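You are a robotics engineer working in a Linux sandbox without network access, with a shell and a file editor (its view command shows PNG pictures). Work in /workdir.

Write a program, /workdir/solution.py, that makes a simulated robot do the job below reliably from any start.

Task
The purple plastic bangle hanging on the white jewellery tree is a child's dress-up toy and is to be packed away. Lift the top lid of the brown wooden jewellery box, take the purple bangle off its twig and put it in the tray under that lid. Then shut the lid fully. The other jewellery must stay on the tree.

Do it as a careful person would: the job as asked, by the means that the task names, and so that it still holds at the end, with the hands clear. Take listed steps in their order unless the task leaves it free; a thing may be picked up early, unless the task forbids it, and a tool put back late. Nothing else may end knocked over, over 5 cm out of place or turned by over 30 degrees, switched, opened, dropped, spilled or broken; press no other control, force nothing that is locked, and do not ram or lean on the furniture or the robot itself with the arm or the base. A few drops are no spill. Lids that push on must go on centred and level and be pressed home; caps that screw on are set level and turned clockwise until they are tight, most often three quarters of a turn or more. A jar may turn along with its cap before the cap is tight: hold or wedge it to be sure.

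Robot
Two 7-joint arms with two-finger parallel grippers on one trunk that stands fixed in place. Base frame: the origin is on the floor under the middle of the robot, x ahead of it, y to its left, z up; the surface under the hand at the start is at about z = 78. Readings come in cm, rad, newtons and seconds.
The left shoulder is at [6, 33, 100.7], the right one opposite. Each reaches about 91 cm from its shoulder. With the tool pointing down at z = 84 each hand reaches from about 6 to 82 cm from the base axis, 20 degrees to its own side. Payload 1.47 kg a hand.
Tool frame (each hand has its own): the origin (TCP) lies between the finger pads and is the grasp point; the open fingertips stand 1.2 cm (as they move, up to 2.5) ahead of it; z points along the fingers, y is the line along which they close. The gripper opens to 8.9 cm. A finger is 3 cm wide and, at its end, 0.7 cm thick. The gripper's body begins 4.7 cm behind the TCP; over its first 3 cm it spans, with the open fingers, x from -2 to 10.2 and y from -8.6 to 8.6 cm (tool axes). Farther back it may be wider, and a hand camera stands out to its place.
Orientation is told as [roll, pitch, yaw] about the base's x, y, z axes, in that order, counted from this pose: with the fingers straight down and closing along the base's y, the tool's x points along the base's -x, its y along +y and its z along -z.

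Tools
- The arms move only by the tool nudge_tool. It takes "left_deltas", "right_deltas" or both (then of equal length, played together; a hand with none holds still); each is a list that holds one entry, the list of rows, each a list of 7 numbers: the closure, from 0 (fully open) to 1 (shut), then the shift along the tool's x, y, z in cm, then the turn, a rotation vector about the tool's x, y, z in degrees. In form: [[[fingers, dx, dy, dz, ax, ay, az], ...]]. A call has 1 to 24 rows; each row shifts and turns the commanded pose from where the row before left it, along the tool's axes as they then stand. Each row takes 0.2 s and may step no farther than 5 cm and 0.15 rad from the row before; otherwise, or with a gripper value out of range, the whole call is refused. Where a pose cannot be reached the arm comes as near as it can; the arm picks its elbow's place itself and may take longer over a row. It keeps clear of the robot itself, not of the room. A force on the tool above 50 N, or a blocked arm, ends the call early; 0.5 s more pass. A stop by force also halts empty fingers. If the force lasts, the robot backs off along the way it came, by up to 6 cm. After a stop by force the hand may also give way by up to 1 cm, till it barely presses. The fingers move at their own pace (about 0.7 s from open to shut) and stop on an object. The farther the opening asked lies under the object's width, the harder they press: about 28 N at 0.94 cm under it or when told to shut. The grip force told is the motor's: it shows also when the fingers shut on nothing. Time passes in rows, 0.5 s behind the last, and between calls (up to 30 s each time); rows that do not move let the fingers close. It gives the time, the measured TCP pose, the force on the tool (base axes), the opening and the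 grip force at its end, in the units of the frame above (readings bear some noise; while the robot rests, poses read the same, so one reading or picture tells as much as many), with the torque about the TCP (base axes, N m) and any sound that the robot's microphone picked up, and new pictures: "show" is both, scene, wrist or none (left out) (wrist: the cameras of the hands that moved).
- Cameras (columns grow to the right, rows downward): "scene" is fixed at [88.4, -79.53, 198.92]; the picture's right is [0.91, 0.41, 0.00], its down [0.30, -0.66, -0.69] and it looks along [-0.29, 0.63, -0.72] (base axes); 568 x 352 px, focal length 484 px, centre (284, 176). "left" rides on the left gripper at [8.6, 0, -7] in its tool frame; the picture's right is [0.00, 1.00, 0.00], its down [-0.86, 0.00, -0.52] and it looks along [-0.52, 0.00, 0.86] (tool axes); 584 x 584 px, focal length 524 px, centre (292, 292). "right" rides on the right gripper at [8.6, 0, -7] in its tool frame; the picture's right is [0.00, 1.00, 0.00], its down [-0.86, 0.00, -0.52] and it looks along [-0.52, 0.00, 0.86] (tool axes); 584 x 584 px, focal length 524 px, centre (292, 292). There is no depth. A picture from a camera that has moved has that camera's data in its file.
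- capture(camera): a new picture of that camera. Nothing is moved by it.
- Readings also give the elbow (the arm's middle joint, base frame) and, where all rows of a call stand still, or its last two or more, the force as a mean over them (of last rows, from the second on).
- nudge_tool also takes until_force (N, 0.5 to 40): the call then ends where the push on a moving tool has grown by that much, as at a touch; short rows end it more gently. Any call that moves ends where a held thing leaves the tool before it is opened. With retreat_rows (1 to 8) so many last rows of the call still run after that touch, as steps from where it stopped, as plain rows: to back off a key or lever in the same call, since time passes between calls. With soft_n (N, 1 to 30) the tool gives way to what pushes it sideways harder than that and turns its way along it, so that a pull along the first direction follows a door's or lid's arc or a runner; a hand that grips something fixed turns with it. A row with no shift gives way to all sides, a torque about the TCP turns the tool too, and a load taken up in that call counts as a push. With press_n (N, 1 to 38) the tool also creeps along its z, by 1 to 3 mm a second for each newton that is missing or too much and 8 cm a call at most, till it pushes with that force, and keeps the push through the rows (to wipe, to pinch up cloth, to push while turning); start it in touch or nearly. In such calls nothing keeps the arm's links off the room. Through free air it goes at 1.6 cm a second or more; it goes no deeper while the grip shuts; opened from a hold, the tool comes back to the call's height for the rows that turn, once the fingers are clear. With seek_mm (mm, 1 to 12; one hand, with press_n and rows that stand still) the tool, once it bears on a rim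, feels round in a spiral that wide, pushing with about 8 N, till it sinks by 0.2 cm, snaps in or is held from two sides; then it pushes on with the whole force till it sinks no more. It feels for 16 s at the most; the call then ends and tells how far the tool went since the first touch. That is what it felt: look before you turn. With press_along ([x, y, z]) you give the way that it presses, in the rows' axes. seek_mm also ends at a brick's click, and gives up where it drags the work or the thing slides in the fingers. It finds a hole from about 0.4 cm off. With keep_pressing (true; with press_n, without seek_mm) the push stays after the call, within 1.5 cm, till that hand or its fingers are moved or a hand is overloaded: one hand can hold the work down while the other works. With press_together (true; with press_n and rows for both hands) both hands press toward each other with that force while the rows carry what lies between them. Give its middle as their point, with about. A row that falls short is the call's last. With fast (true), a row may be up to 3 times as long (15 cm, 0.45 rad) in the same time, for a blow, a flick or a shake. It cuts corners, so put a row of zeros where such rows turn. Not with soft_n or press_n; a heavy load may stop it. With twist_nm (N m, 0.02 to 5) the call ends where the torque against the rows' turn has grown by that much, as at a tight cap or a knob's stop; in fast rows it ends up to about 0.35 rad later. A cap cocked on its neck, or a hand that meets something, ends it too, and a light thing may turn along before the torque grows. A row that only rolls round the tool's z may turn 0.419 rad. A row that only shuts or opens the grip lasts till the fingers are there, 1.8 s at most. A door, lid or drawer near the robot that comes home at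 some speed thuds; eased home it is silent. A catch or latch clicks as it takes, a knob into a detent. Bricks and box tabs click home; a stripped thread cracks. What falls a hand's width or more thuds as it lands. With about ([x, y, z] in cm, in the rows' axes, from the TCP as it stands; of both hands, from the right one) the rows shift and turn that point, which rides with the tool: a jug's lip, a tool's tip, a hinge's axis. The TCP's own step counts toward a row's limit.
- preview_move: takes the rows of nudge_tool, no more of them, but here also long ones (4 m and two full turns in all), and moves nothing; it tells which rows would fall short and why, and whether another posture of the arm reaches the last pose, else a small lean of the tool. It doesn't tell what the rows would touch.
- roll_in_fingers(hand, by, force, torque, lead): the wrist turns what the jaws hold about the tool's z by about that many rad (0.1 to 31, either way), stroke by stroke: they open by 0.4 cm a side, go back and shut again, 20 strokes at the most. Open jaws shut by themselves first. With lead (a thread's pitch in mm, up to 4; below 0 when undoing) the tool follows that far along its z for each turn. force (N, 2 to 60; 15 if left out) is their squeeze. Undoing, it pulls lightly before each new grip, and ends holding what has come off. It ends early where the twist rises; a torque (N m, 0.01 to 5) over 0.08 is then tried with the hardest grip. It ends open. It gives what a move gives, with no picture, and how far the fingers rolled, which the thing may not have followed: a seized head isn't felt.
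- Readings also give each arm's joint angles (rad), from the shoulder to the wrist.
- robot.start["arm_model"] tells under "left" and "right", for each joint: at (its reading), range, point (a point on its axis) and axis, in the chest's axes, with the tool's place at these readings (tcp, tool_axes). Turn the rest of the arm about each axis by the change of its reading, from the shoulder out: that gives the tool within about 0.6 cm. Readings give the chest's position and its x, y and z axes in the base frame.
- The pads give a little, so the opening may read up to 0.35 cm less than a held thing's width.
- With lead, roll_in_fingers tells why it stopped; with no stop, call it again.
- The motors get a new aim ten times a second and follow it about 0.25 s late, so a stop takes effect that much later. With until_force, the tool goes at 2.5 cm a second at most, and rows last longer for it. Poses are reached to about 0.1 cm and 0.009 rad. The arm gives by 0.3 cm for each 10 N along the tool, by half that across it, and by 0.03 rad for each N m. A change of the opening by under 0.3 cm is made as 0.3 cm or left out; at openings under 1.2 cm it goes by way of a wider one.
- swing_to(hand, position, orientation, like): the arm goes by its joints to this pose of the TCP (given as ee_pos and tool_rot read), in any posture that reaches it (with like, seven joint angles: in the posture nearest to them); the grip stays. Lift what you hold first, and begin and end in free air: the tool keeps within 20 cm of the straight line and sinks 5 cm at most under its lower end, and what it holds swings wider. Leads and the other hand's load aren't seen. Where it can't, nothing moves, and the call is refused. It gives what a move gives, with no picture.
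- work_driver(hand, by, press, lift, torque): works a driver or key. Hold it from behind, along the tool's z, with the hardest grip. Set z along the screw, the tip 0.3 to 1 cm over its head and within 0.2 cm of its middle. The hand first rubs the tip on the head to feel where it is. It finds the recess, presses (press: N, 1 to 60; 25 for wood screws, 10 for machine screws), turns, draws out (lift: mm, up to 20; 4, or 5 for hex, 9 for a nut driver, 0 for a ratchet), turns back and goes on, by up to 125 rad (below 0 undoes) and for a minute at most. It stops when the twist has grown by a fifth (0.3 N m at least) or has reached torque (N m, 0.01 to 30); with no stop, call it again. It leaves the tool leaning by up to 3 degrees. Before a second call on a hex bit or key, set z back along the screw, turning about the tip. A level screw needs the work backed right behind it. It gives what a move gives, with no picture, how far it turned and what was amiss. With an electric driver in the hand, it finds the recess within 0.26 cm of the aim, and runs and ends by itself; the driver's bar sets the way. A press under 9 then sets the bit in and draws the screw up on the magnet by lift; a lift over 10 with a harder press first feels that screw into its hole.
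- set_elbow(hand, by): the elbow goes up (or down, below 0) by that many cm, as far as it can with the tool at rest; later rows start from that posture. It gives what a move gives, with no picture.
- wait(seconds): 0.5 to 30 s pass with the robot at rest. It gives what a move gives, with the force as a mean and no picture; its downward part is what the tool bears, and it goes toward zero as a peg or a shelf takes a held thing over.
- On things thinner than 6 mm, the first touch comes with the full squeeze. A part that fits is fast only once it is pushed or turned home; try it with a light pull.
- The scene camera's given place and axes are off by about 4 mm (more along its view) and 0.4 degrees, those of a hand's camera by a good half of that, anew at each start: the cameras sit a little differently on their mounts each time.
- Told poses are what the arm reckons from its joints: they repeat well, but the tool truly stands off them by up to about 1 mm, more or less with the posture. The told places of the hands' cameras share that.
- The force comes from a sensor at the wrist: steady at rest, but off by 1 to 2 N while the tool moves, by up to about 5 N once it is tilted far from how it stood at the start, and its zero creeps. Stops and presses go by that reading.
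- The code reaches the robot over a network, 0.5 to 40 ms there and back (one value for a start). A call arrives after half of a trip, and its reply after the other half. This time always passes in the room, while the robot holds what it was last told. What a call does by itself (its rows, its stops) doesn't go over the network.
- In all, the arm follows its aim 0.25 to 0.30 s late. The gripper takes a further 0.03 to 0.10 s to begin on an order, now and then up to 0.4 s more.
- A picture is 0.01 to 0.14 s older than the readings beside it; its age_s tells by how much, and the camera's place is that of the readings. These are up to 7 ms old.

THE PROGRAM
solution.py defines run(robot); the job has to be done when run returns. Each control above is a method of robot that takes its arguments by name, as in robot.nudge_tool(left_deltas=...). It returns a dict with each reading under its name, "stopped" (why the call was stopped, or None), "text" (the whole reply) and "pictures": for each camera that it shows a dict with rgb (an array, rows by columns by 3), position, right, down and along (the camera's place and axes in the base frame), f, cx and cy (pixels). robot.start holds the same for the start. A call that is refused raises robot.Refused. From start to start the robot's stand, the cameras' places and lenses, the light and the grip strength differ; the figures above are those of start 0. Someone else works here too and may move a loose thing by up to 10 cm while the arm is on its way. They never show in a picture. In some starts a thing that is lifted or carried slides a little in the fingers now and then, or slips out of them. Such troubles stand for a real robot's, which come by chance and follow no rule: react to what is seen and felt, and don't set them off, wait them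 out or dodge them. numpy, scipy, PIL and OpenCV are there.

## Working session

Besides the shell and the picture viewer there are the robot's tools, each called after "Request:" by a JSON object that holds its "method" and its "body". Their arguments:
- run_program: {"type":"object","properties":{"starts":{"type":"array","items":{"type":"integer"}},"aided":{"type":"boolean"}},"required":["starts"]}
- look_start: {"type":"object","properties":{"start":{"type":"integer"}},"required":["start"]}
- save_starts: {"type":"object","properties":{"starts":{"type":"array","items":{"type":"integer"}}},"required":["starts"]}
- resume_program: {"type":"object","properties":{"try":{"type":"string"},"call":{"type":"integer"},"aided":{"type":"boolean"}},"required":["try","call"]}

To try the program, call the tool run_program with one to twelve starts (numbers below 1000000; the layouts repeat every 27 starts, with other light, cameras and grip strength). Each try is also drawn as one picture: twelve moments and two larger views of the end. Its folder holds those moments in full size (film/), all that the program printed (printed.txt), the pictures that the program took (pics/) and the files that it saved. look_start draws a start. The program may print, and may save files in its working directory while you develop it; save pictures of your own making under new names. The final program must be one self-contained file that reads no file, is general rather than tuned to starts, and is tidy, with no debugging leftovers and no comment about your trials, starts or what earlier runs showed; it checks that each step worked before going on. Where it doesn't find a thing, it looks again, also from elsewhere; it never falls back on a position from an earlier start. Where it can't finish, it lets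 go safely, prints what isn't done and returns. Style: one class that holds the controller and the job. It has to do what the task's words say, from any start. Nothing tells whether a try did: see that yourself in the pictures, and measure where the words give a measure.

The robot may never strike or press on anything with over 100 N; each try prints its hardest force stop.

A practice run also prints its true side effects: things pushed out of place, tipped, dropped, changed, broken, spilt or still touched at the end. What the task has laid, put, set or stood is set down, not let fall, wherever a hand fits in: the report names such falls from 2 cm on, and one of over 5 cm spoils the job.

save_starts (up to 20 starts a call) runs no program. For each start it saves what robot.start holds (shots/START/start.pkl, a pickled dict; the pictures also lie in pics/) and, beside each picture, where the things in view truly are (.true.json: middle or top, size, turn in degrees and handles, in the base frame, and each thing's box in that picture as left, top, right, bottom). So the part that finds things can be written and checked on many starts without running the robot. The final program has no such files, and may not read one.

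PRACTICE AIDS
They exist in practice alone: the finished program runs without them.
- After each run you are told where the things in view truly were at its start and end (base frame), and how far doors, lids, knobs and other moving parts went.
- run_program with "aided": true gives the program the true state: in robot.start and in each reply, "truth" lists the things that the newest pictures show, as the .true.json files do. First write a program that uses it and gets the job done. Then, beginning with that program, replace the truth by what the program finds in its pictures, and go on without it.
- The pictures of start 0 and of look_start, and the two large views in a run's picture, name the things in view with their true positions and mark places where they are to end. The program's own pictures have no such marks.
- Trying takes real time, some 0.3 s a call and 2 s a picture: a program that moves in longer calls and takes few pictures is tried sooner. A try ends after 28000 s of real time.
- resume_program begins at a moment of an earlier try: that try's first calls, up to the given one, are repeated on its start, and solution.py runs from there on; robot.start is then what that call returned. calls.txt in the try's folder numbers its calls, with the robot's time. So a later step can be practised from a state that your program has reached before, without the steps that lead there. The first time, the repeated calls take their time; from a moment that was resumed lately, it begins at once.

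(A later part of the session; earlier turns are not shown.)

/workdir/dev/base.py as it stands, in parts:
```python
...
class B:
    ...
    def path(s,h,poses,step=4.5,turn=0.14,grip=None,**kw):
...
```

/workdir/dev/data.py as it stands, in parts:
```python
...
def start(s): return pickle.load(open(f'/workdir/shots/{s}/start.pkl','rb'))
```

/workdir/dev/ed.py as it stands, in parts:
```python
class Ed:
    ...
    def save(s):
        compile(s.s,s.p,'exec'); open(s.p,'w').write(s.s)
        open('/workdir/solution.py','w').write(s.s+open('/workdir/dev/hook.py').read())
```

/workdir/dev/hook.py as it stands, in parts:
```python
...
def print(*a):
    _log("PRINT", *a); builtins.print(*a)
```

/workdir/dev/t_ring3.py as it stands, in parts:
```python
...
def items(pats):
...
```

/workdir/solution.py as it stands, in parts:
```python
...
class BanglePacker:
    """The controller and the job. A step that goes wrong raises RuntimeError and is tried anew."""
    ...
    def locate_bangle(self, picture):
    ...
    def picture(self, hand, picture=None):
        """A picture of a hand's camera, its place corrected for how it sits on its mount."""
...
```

Request:
{"method": "run_program", "body": {"starts": [1003,2741,9158,20467,77321,130579,264810,398242,515151,672094,804433,999871]}}

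```text
start 1003: the program ran to its end; ended at 119 s after 59 calls; force stops 0; side effects: none; picture: runs/022_start1003/film.png
truly, at the start (base frame, cm): jewellery box lid middle [49.0, -14.0, 90.9], turned to -0.0 degrees (shut 0.0, open 98.0); purple bangle middle [87.4, 11.7, 109.0], turned -113.0 degrees; top tray of the jewellery box top [49.0, -14.0, 87.4], turned -90.0 degrees; upper drawer of the jewellery box middle [47.0, -14.0, 84.1], slid to 0.0 (shut 0.0, open 10.0); jewellery box middle [49.0, -14.0, 84.2], turned -90.0 degrees
truly, at the end (base frame, cm): jewellery box lid middle [48.9, -13.9, 90.9], turned to -0.0 degrees (shut 0.0, open 98.0); purple bangle middle [48.0, -13.9, 88.0], turned 90.0 degrees; top tray of the jewellery box top [49.0, -13.9, 87.4], turned -90.0 degrees; upper drawer of the jewellery box middle [47.0, -13.9, 84.1], slid to 0.0 (shut 0.0, open 10.0); jewellery box middle [49.0, -13.9, 84.2], turned -90.0 degrees; lower drawer of the jewellery box middle [47.0, -13.9, 79.9], slid to 0.0 (shut 0.0, open 10.0); twig offcut middle [61.5, 24.4, 78.2], turned -82.0 degrees; twig offcut middle [65.9, 33.6, 78.2], turned -60.0 degrees; pencil middle [65.0, 10.0, 78.4], turned -82.0 degrees; twig offcut middle [70.8, 27.4, 78.4], turned -140.0 degrees
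truly, parts that move: jewellery box lid turns from 0 (shut) to 98 (open) degrees: -0 at the start, -0 to 98 on the way, -0 at the end; upper drawer of the jewellery box slides from 0 (shut) to 100 (open) mm: 0 at the start, 0 to 0 on the way, 0 at the end; lower drawer of the jewellery box slides from 0 (shut) to 100 (open) mm: 0 at the start, 0 to 0 on the way, 0 at the end
Done: the bangle lies in the tray and the lid is shut.

start 2741: the program ran to its end; ended at 119 s after 59 calls; force stops 0; side effects: none; picture: runs/022_start2741/film.png
truly, at the start (base frame, cm): jewellery box lid middle [44.0, -14.0, 90.9], turned to -0.0 degrees (shut 0.0, open 98.0); purple bangle middle [82.4, 11.7, 109.0], turned -113.0 degrees; top tray of the jewellery box top [44.0, -14.0, 87.4], turned -90.0 degrees; upper drawer of the jewellery box middle [42.0, -14.0, 84.1], slid to 0.0 (shut 0.0, open 10.0); jewellery box middle [44.0, -14.0, 84.2], turned -90.0 degrees; lower drawer of the jewellery box middle [42.0, -14.0, 79.9], slid to 0.0 (shut 0.0, open 10.0)
truly, at the end (base frame, cm): jewellery box lid middle [43.8, -14.1, 90.9], turned to -0.0 degrees (shut 0.0, open 98.0); purple bangle middle [43.3, -14.1, 88.0], turned 89.0 degrees; top tray of the jewellery box top [43.9, -14.1, 87.4], turned -91.0 degrees; upper drawer of the jewellery box middle [41.9, -14.1, 84.1], slid to 0.0 (shut 0.0, open 10.0); jewellery box middle [43.9, -14.1, 84.2], turned -91.0 degrees; lower drawer of the jewellery box middle [41.9, -14.1, 79.9], slid to 0.0 (shut 0.0, open 10.0); twig offcut middle [56.5, 24.4, 78.2], turned -82.0 degrees; twig offcut middle [60.9, 33.6, 78.2], turned -60.0 degrees; twig offcut middle [65.8, 27.4, 78.4], turned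 -140.0 degrees; pencil middle [60.0, 10.0, 78.4], turned -82.0 degrees
truly, parts that move: jewellery box lid turns from 0 (shut) to 98 (open) degrees: -0 at the start, -0 to 98 on the way, -0 at the end; upper drawer of the jewellery box slides from 0 (shut) to 100 (open) mm: 0 at the start, 0 to 0 on the way, 0 at the end; lower drawer of the jewellery box slides from 0 (shut) to 100 (open) mm: 0 at the start, 0 to 0 on the way, 0 at the end
Done: the bangle lies in the tray and the lid is shut.

start 9158: the program ran to its end; ended at 117 s after 59 calls; force stops 0; side effects: none; picture: runs/022_start9158/film.png
truly, at the start (base frame, cm): jewellery box lid middle [44.0, -14.0, 90.9], turned to -0.0 degrees (shut 0.0, open 98.0); purple bangle middle [82.4, 11.7, 109.0], turned -113.0 degrees; top tray of the jewellery box top [44.0, -14.0, 87.4], turned -90.0 degrees
truly, at the end (base frame, cm): jewellery box lid middle [43.9, -14.2, 90.9], turned to -0.0 degrees (shut 0.0, open 98.0); purple bangle middle [43.0, -14.3, 88.0], turned 91.0 degrees; top tray of the jewellery box top [43.9, -14.2, 87.4], turned -90.0 degrees; upper drawer of the jewellery box middle [42.0, -14.2, 84.1], slid to 0.0 (shut 0.0, open 10.0); jewellery box middle [43.9, -14.2, 84.2], turned -90.0 degrees; lower drawer of the jewellery box middle [42.0, -14.2, 79.9], slid to 0.0 (shut 0.0, open 10.0); twig offcut middle [56.5, 24.4, 78.2], turned -82.0 degrees; twig offcut middle [60.9, 33.6, 78.2], turned -60.0 degrees; twig offcut middle [65.8, 27.4, 78.4], turned -140.0 degrees; pencil middle [60.0, 10.0, 78.4], turned -82.0 degrees
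truly, parts that move: jewellery box lid turns from 0 (shut) to 98 (open) degrees: -0 at the start, -0 to 98 on the way, -0 at the end; upper drawer of the jewellery box slides from 0 (shut) to 100 (open) mm: 0 at the start, 0 to 0 on the way, 0 at the end; lower drawer of the jewellery box slides from 0 (shut) to 100 (open) mm: 0 at the start, 0 to 0 on the way, 0 at the end
Done: the bangle lies in the tray and the lid is shut.

start 20467: the program ran to its end; ended at 118 s after 59 calls; force stops 0; side effects: none; picture: runs/022_start20467/film.png
truly, at the start (base frame, cm): jewellery box lid middle [49.0, -14.0, 90.9], turned to -0.0 degrees (shut 0.0, open 98.0); purple bangle middle [87.4, 11.7, 109.0], turned -113.0 degrees; top tray of the jewellery box top [49.0, -14.0, 87.4], turned -90.0 degrees; upper drawer of the jewellery box middle [47.0, -14.0, 84.1], slid to 0.0 (shut 0.0, open 10.0)
truly, at the end (base frame, cm): jewellery box lid middle [48.9, -13.8, 90.9], turned to -0.0 degrees (shut 0.0, open 98.0); purple bangle middle [48.1, -13.9, 88.0], turned 90.0 degrees; top tray of the jewellery box top [48.9, -13.8, 87.4], turned -90.0 degrees; upper drawer of the jewellery box middle [47.0, -13.8, 84.1], slid to 0.0 (shut 0.0, open 10.0); jewellery box middle [48.9, -13.8, 84.2], turned -90.0 degrees; lower drawer of the jewellery box middle [47.0, -13.8, 79.9], slid to 0.0 (shut 0.0, open 10.0); twig offcut middle [61.5, 24.4, 78.2], turned -82.0 degrees; twig offcut middle [65.9, 33.6, 78.2], turned -60.0 degrees; pencil middle [65.0, 10.0, 78.4], turned -82.0 degrees; twig offcut middle [70.8, 27.4, 78.4], turned -140.0 degrees
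truly, parts that move: jewellery box lid turns from 0 (shut) to 98 (open) degrees: -0 at the start, -0 to 98 on the way, -0 at the end; upper drawer of the jewellery box slides from 0 (shut) to 100 (open) mm: 0 at the start, 0 to 0 on the way, 0 at the end; lower drawer of the jewellery box slides from 0 (shut) to 100 (open) mm: 0 at the start, 0 to 0 on the way, 0 at the end
Done: the bangle lies in the tray and the lid is shut.

start 77321: the program ran to its end; ended at 119 s after 59 calls; force stops 0; side effects: none; picture: runs/022_start77321/film.png
truly, at the start (base frame, cm): jewellery box lid middle [44.0, -14.0, 90.9], turned to -0.0 degrees (shut 0.0, open 98.0); purple bangle middle [82.4, 11.7, 109.0], turned -113.0 degrees; top tray of the jewellery box top [44.0, -14.0, 87.4], turned -90.0 degrees; upper drawer of the jewellery box middle [42.0, -14.0, 84.1], slid to 0.0 (shut 0.0, open 10.0); jewellery box middle [44.0, -14.0, 84.2], turned -90.0 degrees
truly, at the end (base frame, cm): jewellery box lid middle [43.9, -14.2, 90.9], turned to -0.0 degrees (shut 0.0, open 98.0); purple bangle middle [43.1, -14.4, 88.0], turned 91.0 degrees; top tray of the jewellery box top [43.9, -14.2, 87.4], turned -89.0 degrees; upper drawer of the jewellery box middle [42.0, -14.2, 84.1], slid to 0.0 (shut 0.0, open 10.0); jewellery box middle [43.9, -14.2, 84.2], turned -89.0 degrees; lower drawer of the jewellery box middle [42.0, -14.2, 79.9], slid to 0.0 (shut 0.0, open 10.0); twig offcut middle [56.5, 24.4, 78.2], turned -82.0 degrees; twig offcut middle [60.9, 33.6, 78.2], turned -60.0 degrees; twig offcut middle [65.8, 27.4, 78.4], turned -140.0 degrees; pencil middle [60.0, 10.0, 78.4], turned -82.0 degrees
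truly, parts that move: jewellery box lid turns from 0 (shut) to 98 (open) degrees: -0 at the start, -0 to 98 on the way, -0 at the end; upper drawer of the jewellery box slides from 0 (shut) to 100 (open) mm: 0 at the start, 0 to 0 on the way, 0 at the end; lower drawer of the jewellery box slides from 0 (shut) to 100 (open) mm: 0 at the start, 0 to 0 on the way, 0 at the end
Done: the bangle lies in the tray and the lid is shut.

start 130579: the program ran to its end; ended at 119 s after 59 calls; force stops 0; side effects: none; picture: runs/022_start130579/film.png
truly, at the start (base frame, cm): jewellery box lid middle [49.0, -14.0, 90.9], turned to -0.0 degrees (shut 0.0, open 98.0); purple bangle middle [87.4, 11.7, 109.0], turned -113.0 degrees; top tray of the jewellery box top [49.0, -14.0, 87.4], turned -90.0 degrees
truly, at the end (base frame, cm): jewellery box lid middle [49.1, -13.6, 90.9], turned to -0.0 degrees (shut 0.0, open 98.0); purple bangle middle [48.4, -13.5, 88.0], turned 90.0 degrees; top tray of the jewellery box top [49.1, -13.6, 87.4], turned -90.0 degrees; upper drawer of the jewellery box middle [47.1, -13.6, 84.1], slid to 0.0 (shut 0.0, open 10.0); jewellery box middle [49.1, -13.6, 84.2], turned -90.0 degrees; lower drawer of the jewellery box middle [47.1, -13.6, 79.9], slid to 0.0 (shut 0.0, open 10.0); twig offcut middle [61.5, 24.4, 78.2], turned -82.0 degrees; twig offcut middle [65.9, 33.6, 78.2], turned -60.0 degrees; pencil middle [65.0, 10.0, 78.4], turned -82.0 degrees; twig offcut middle [70.8, 27.4, 78.4], turned -140.0 degrees
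truly, parts that move: jewellery box lid turns from 0 (shut) to 98 (open) degrees: -0 at the start, -0 to 98 on the way, -0 at the end; upper drawer of the jewellery box slides from 0 (shut) to 100 (open) mm: 0 at the start, 0 to 0 on the way, 0 at the end; lower drawer of the jewellery box slides from 0 (shut) to 100 (open) mm: 0 at the start, 0 to 0 on the way, 0 at the end
Done: the bangle lies in the tray and the lid is shut.

start 264810: the program ran to its end; ended at 116 s after 59 calls; force stops 0; side effects: none; picture: runs/022_start264810/film.png
truly, at the start (base frame, cm): jewellery box lid middle [44.0, -14.0, 90.9], turned to -0.0 degrees (shut 0.0, open 98.0); purple bangle middle [82.4, 11.7, 109.0], turned -113.0 degrees; top tray of the jewellery box top [44.0, -14.0, 87.4], turned -90.0 degrees; upper drawer of the jewellery box middle [42.0, -14.0, 84.1], slid to 0.0 (shut 0.0, open 10.0); jewellery box middle [44.0, -14.0, 84.2], turned -90.0 degrees
truly, at the end (base frame, cm): jewellery box lid middle [44.0, -14.2, 90.9], turned to -0.0 degrees (shut 0.0, open 98.0); purple bangle middle [43.2, -14.5, 88.0], turned 90.0 degrees; top tray of the jewellery box top [44.0, -14.2, 87.4], turned -91.0 degrees; upper drawer of the jewellery box middle [42.0, -14.2, 84.1], slid to 0.0 (shut 0.0, open 10.0); jewellery box middle [44.0, -14.2, 84.2], turned -91.0 degrees; lower drawer of the jewellery box middle [42.0, -14.2, 79.9], slid to 0.0 (shut 0.0, open 10.0); twig offcut middle [56.5, 24.4, 78.2], turned -82.0 degrees; twig offcut middle [60.9, 33.6, 78.2], turned -60.0 degrees; twig offcut middle [65.8, 27.4, 78.4], turned -140.0 degrees; pencil middle [60.0, 10.0, 78.4], turned -82.0 degrees
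truly, parts that move: jewellery box lid turns from 0 (shut) to 98 (open) degrees: -0 at the start, -0 to 98 on the way, -0 at the end; upper drawer of the jewellery box slides from 0 (shut) to 100 (open) mm: 0 at the start, 0 to 0 on the way, 0 at the end; lower drawer of the jewellery box slides from 0 (shut) to 100 (open) mm: 0 at the start, 0 to 0 on the way, 0 at the end
Done: the bangle lies in the tray and the lid is shut.

start 398242: the program ran to its end; ended at 122 s after 59 calls; force stops 0; side effects: none; picture: runs/022_start398242/film.png
truly, at the start (base frame, cm): jewellery box lid middle [49.0, -14.0, 90.9], turned to -0.0 degrees (shut 0.0, open 98.0); purple bangle middle [87.4, 11.7, 109.0], turned -113.0 degrees; top tray of the jewellery box top [49.0, -14.0, 87.4], turned -90.0 degrees
truly, at the end (base frame, cm): jewellery box lid middle [48.9, -13.8, 90.9], turned to -0.0 degrees (shut 0.0, open 98.0); purple bangle middle [48.1, -13.6, 88.0], turned 90.0 degrees; top tray of the jewellery box top [48.9, -13.8, 87.4], turned -90.0 degrees; upper drawer of the jewellery box middle [46.9, -13.8, 84.1], slid to 0.0 (shut 0.0, open 10.0); jewellery box middle [48.9, -13.8, 84.2], turned -90.0 degrees; lower drawer of the jewellery box middle [46.9, -13.8, 79.9], slid to 0.0 (shut 0.0, open 10.0); twig offcut middle [61.5, 24.4, 78.2], turned -82.0 degrees; twig offcut middle [65.9, 33.6, 78.2], turned -60.0 degrees; pencil middle [65.0, 10.0, 78.4], turned -82.0 degrees; twig offcut middle [70.8, 27.4, 78.4], turned -140.0 degrees
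truly, parts that move: jewellery box lid turns from 0 (shut) to 98 (open) degrees: -0 at the start, -0 to 98 on the way, -0 at the end; upper drawer of the jewellery box slides from 0 (shut) to 100 (open) mm: 0 at the start, 0 to 0 on the way, 0 at the end; lower drawer of the jewellery box slides from 0 (shut) to 100 (open) mm: 0 at the start, 0 to 0 on the way, 0 at the end
Done: the bangle lies in the tray and the lid is shut.

start 515151: the program ran to its end; ended at 115 s after 59 calls; force stops 0; side effects: none; picture: runs/022_start515151/film.png
truly, at the start (base frame, cm): jewellery box lid middle [44.0, -9.0, 90.9], turned to -0.0 degrees (shut 0.0, open 98.0); purple bangle middle [82.4, 16.7, 109.0], turned -113.0 degrees; top tray of the jewellery box top [44.0, -9.0, 87.4], turned -90.0 degrees; upper drawer of the jewellery box middle [42.0, -9.0, 84.1], slid to 0.0 (shut 0.0, open 10.0); jewellery box middle [44.0, -9.0, 84.2], turned -90.0 degrees
truly, at the end (base frame, cm): jewellery box lid middle [43.9, -8.8, 90.9], turned to -0.0 degrees (shut 0.0, open 98.0); purple bangle middle [43.1, -8.7, 88.0], turned 89.0 degrees; top tray of the jewellery box top [43.9, -8.8, 87.4], turned -90.0 degrees; upper drawer of the jewellery box middle [42.0, -8.8, 84.1], slid to 0.0 (shut 0.0, open 10.0); jewellery box middle [43.9, -8.8, 84.2], turned -90.0 degrees; lower drawer of the jewellery box middle [42.0, -8.8, 79.9], slid to 0.0 (shut 0.0, open 10.0); twig offcut middle [56.5, 29.4, 78.2], turned -82.0 degrees; pencil middle [60.0, 15.0, 78.4], turned -82.0 degrees; twig offcut middle [60.9, 38.6, 78.2], turned -60.0 degrees; twig offcut middle [65.8, 32.4, 78.4], turned -140.0 degrees
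truly, parts that move: jewellery box lid turns from 0 (shut) to 98 (open) degrees: -0 at the start, -0 to 98 on the way, -0 at the end; upper drawer of the jewellery box slides from 0 (shut) to 100 (open) mm: 0 at the start, 0 to 0 on the way, 0 at the end; lower drawer of the jewellery box slides from 0 (shut) to 100 (open) mm: 0 at the start, 0 to 0 on the way, 0 at the end
Done: the bangle lies in the tray and the lid is shut.

start 672094: the program ran to its end; ended at 119 s after 59 calls; force stops 0; side effects: none; picture: runs/022_start672094/film.png
truly, at the start (base frame, cm): jewellery box lid middle [49.0, -14.0, 90.9], turned to -0.0 degrees (shut 0.0, open 98.0); purple bangle middle [87.4, 11.7, 109.0], turned -113.0 degrees; top tray of the jewellery box top [49.0, -14.0, 87.4], turned -90.0 degrees; upper drawer of the jewellery box middle [47.0, -14.0, 84.1], slid to 0.0 (shut 0.0, open 10.0)
truly, at the end (base frame, cm): jewellery box lid middle [48.8, -14.3, 90.9], turned to -0.0 degrees (shut 0.0, open 98.0); purple bangle middle [47.9, -14.1, 88.0], turned 90.0 degrees; top tray of the jewellery box top [48.8, -14.3, 87.4], turned -90.0 degrees; upper drawer of the jewellery box middle [46.8, -14.3, 84.1], slid to 0.0 (shut 0.0, open 10.0); jewellery box middle [48.8, -14.3, 84.2], turned -90.0 degrees; lower drawer of the jewellery box middle [46.8, -14.3, 79.9], slid to 0.0 (shut 0.0, open 10.0); twig offcut middle [61.5, 24.4, 78.2], turned -82.0 degrees; twig offcut middle [65.9, 33.6, 78.2], turned -60.0 degrees; pencil middle [65.0, 10.0, 78.4], turned -82.0 degrees; twig offcut middle [70.8, 27.4, 78.4], turned -140.0 degrees
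truly, parts that move: jewellery box lid turns from 0 (shut) to 98 (open) degrees: -0 at the start, -0 to 98 on the way, -0 at the end; upper drawer of the jewellery box slides from 0 (shut) to 100 (open) mm: 0 at the start, 0 to 0 on the way, 0 at the end; lower drawer of the jewellery box slides from 0 (shut) to 100 (open) mm: 0 at the start, 0 to 0 on the way, 0 at the end
Done: the bangle lies in the tray and the lid is shut.

start 804433: the program ran to its end; ended at 117 s after 59 calls; force stops 0; side effects: none; picture: runs/022_start804433/film.png
truly, at the start (base frame, cm): jewellery box lid middle [44.0, -14.0, 90.9], turned to -0.0 degrees (shut 0.0, open 98.0); purple bangle middle [82.4, 11.7, 109.0], turned -113.0 degrees; top tray of the jewellery box top [44.0, -14.0, 87.4], turned -90.0 degrees; upper drawer of the jewellery box middle [42.0, -14.0, 84.1], slid to 0.0 (shut 0.0, open 10.0); jewellery box middle [44.0, -14.0, 84.2], turned -90.0 degrees
truly, at the end (base frame, cm): jewellery box lid middle [43.8, -13.9, 90.9], turned to -0.0 degrees (shut 0.0, open 98.0); purple bangle middle [42.9, -13.6, 88.0], turned 89.0 degrees; top tray of the jewellery box top [43.8, -13.9, 87.4], turned -90.0 degrees; upper drawer of the jewellery box middle [41.9, -13.8, 84.1], slid to 0.0 (shut 0.0, open 10.0); jewellery box middle [43.8, -13.9, 84.2], turned -90.0 degrees; lower drawer of the jewellery box middle [41.9, -13.8, 79.9], slid to 0.0 (shut 0.0, open 10.0); twig offcut middle [56.5, 24.4, 78.2], turned -82.0 degrees; twig offcut middle [60.9, 33.6, 78.2], turned -60.0 degrees; twig offcut middle [65.8, 27.4, 78.4], turned -140.0 degrees; pencil middle [60.0, 10.0, 78.4], turned -82.0 degrees
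truly, parts that move: jewellery box lid turns from 0 (shut) to 98 (open) degrees: -0 at the start, -0 to 98 on the way, -0 at the end; upper drawer of the jewellery box slides from 0 (shut) to 100 (open) mm: 0 at the start, 0 to 0 on the way, 0 at the end; lower drawer of the jewellery box slides from 0 (shut) to 100 (open) mm: 0 at the start, 0 to 0 on the way, 0 at the end
Done: the bangle lies in the tray and the lid is shut.

start 999871: the program ran to its end; ended at 119 s after 59 calls; force stops 0; side effects: none; picture: runs/022_start999871/film.png
truly, at the start (base frame, cm): jewellery box lid middle [49.0, -14.0, 90.9], turned to -0.0 degrees (shut 0.0, open 98.0); purple bangle middle [87.4, 11.7, 109.0], turned -113.0 degrees; top tray of the jewellery box top [49.0, -14.0, 87.4], turned -90.0 degrees; upper drawer of the jewellery box middle [47.0, -14.0, 84.1], slid to 0.0 (shut 0.0, open 10.0)
truly, at the end (base frame, cm): jewellery box lid middle [48.8, -14.1, 90.9], turned to -0.0 degrees (shut 0.0, open 98.0); purple bangle middle [48.1, -14.0, 88.0], turned 91.0 degrees; top tray of the jewellery box top [48.9, -14.1, 87.4], turned -90.0 degrees; upper drawer of the jewellery box middle [46.9, -14.1, 84.1], slid to 0.0 (shut 0.0, open 10.0); jewellery box middle [48.9, -14.1, 84.2], turned -90.0 degrees; lower drawer of the jewellery box middle [46.9, -14.1, 79.9], slid to 0.0 (shut 0.0, open 10.0); twig offcut middle [61.5, 24.4, 78.2], turned -82.0 degrees; twig offcut middle [65.9, 33.6, 78.2], turned -60.0 degrees; pencil middle [65.0, 10.0, 78.4], turned -82.0 degrees; twig offcut middle [70.8, 27.4, 78.4], turned -140.0 degrees
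truly, parts that move: jewellery box lid turns from 0 (shut) to 98 (open) degrees: -0 at the start, -0 to 98 on the way, -0 at the end; upper drawer of the jewellery box slides from 0 (shut) to 100 (open) mm: 0 at the start, 0 to 0 on the way, 0 at the end; lower drawer of the jewellery box slides from 0 (shut) to 100 (open) mm: 0 at the start, 0 to 0 on the way, 0 at the end
Done: the bangle lies in the tray and the lid is shut.
```

```bash
cd /workdir && cat > /tmp/fin.py <<'E'
import sys,json,glob,numpy as np,pickle,cv2
from PIL import Image
sys.path.insert(0,'/workdir'); import solution as S
class R: pass
r=R(); r.start=pickle.load(open('/workdir/shots/1/start.pkl','rb'))
def load(f):
    j=json.load(open(f[:-4]+'.json'))
    p={k:(np.array(v) if isinstance(v,list) else v) for k,v in j.items()}
    p['rgb']=np.array(Image.open(f).convert('RGB')); return p
out=[]
D=sorted(glob.glob('/workdir/runs/02[12]_*'))
for d in D:
    F=sorted(glob.glob(d+'/pics/*_left.png')); P=S.BanglePacker(r); P.reading={'left_finger_gap':8.88}
    P.picture('left',load(F[0])); raw=load(F[-1]); p=P.picture('left',raw); c,a=P.locate_bangle(p)
    axes=np.array([p['right'],p['down'],p['along']]).T@S.CAMERA_AXES
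    off=(c-raw['position'])@axes+S.CAMERA-(0,0,0.8); out.append(np.hypot(off[0],off[2]))
print(np.sort(out).round(1))
rows=[]
for d in D[-4:]:
    f=sorted(glob.glob(d+'/film/*.png')); rows.append(np.hstack([np.array(Image.open(x).convert('RGB').resize((568,352))) for x in (f[0],f[-4],f[-1])]))
Image.fromarray(np.vstack(rows)).save('/tmp/v.png')
E
python3 /tmp/fin.py; cmp solution.py runs/022_start999871/solution.py && echo same; grep -nE "note|truth|open\(\"|pickle|json" solution.py | head
```

```text
[0.1 0.1 0.1 0.1 0.1 0.1 0.2 0.2 0.2 0.2 0.2 0.2 0.3 0.3 0.3 0.3 0.3 0.3
 0.3 0.3 0.3 0.4 0.5 0.9]
same
```

View /tmp/v.png

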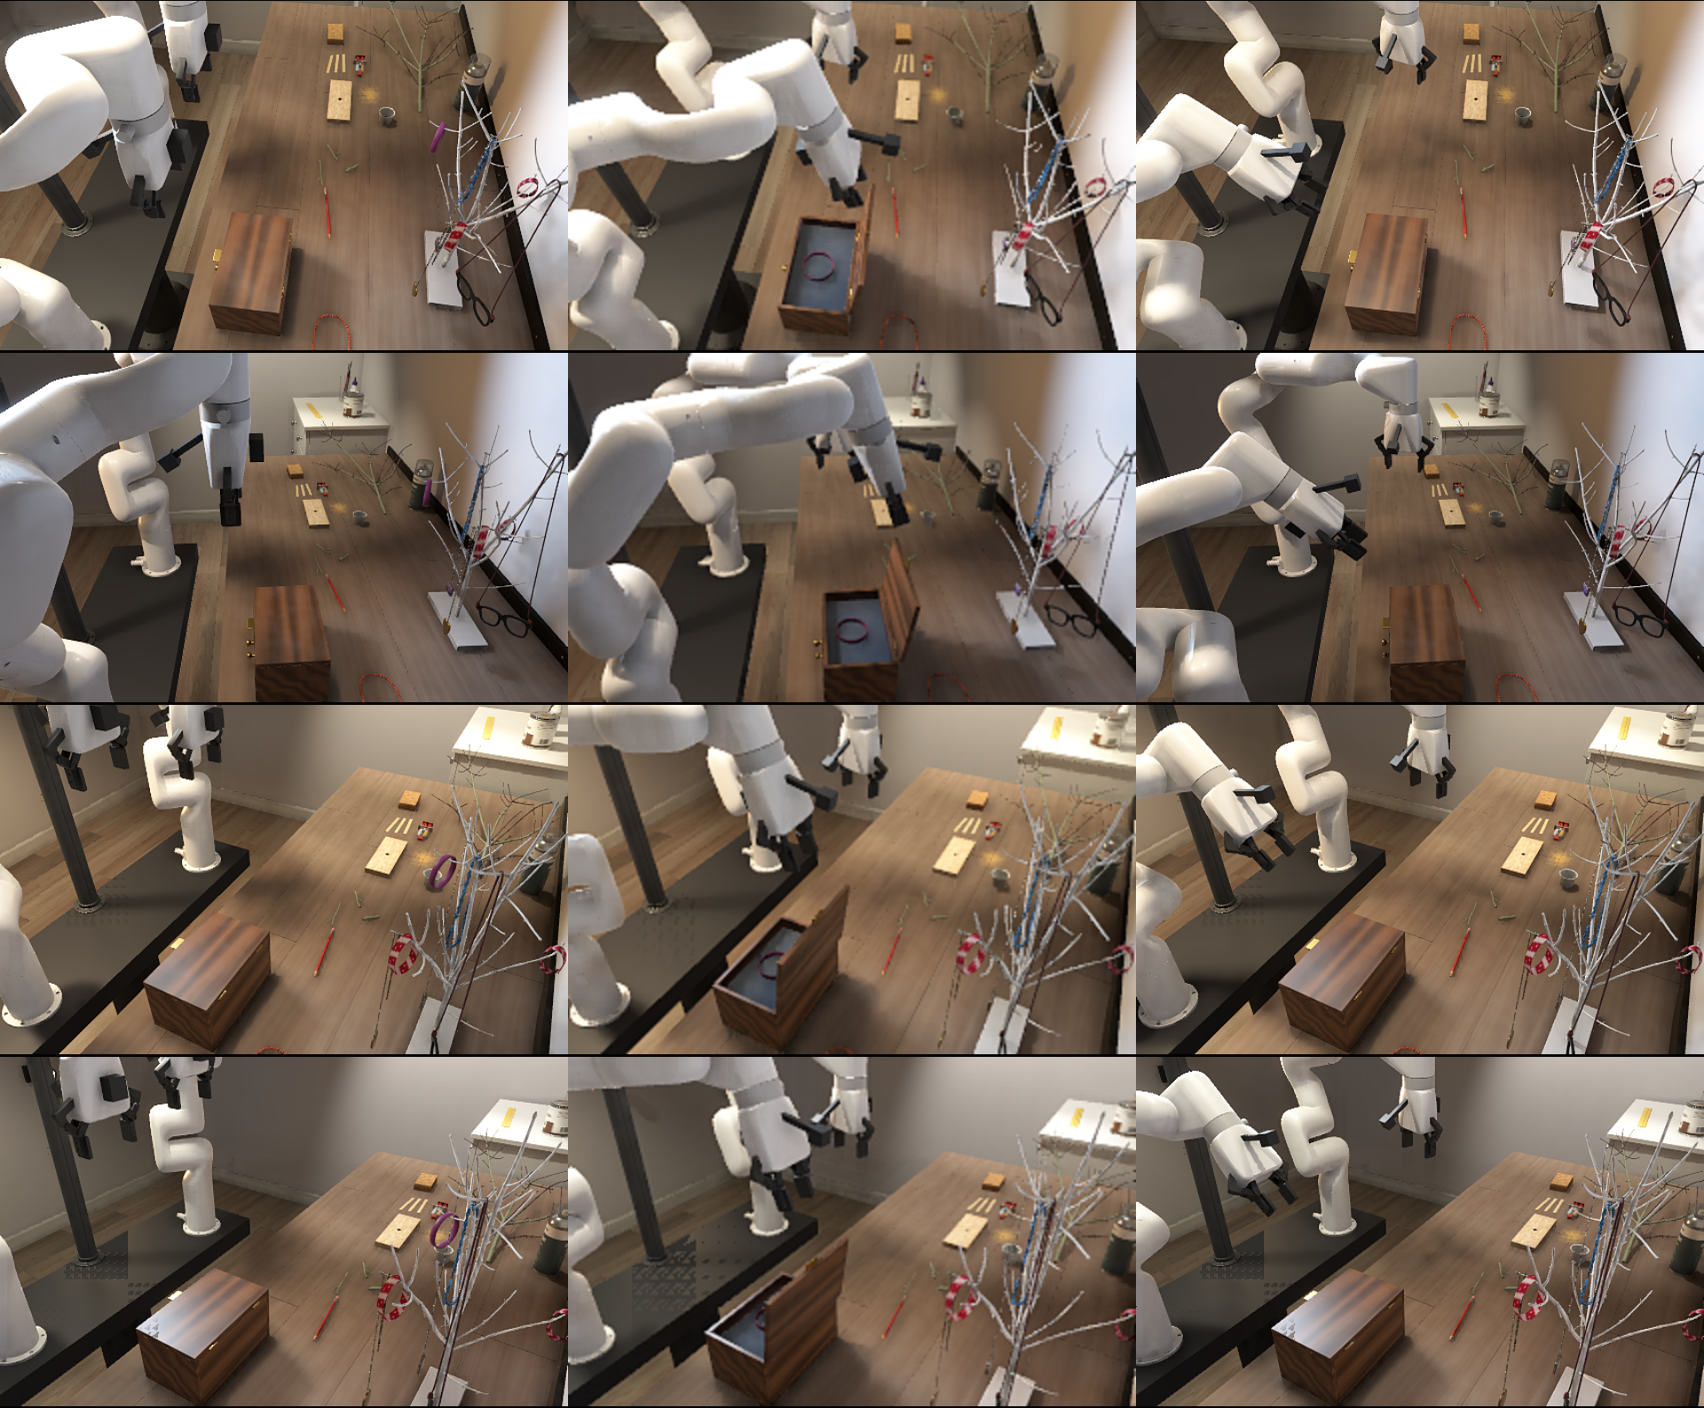

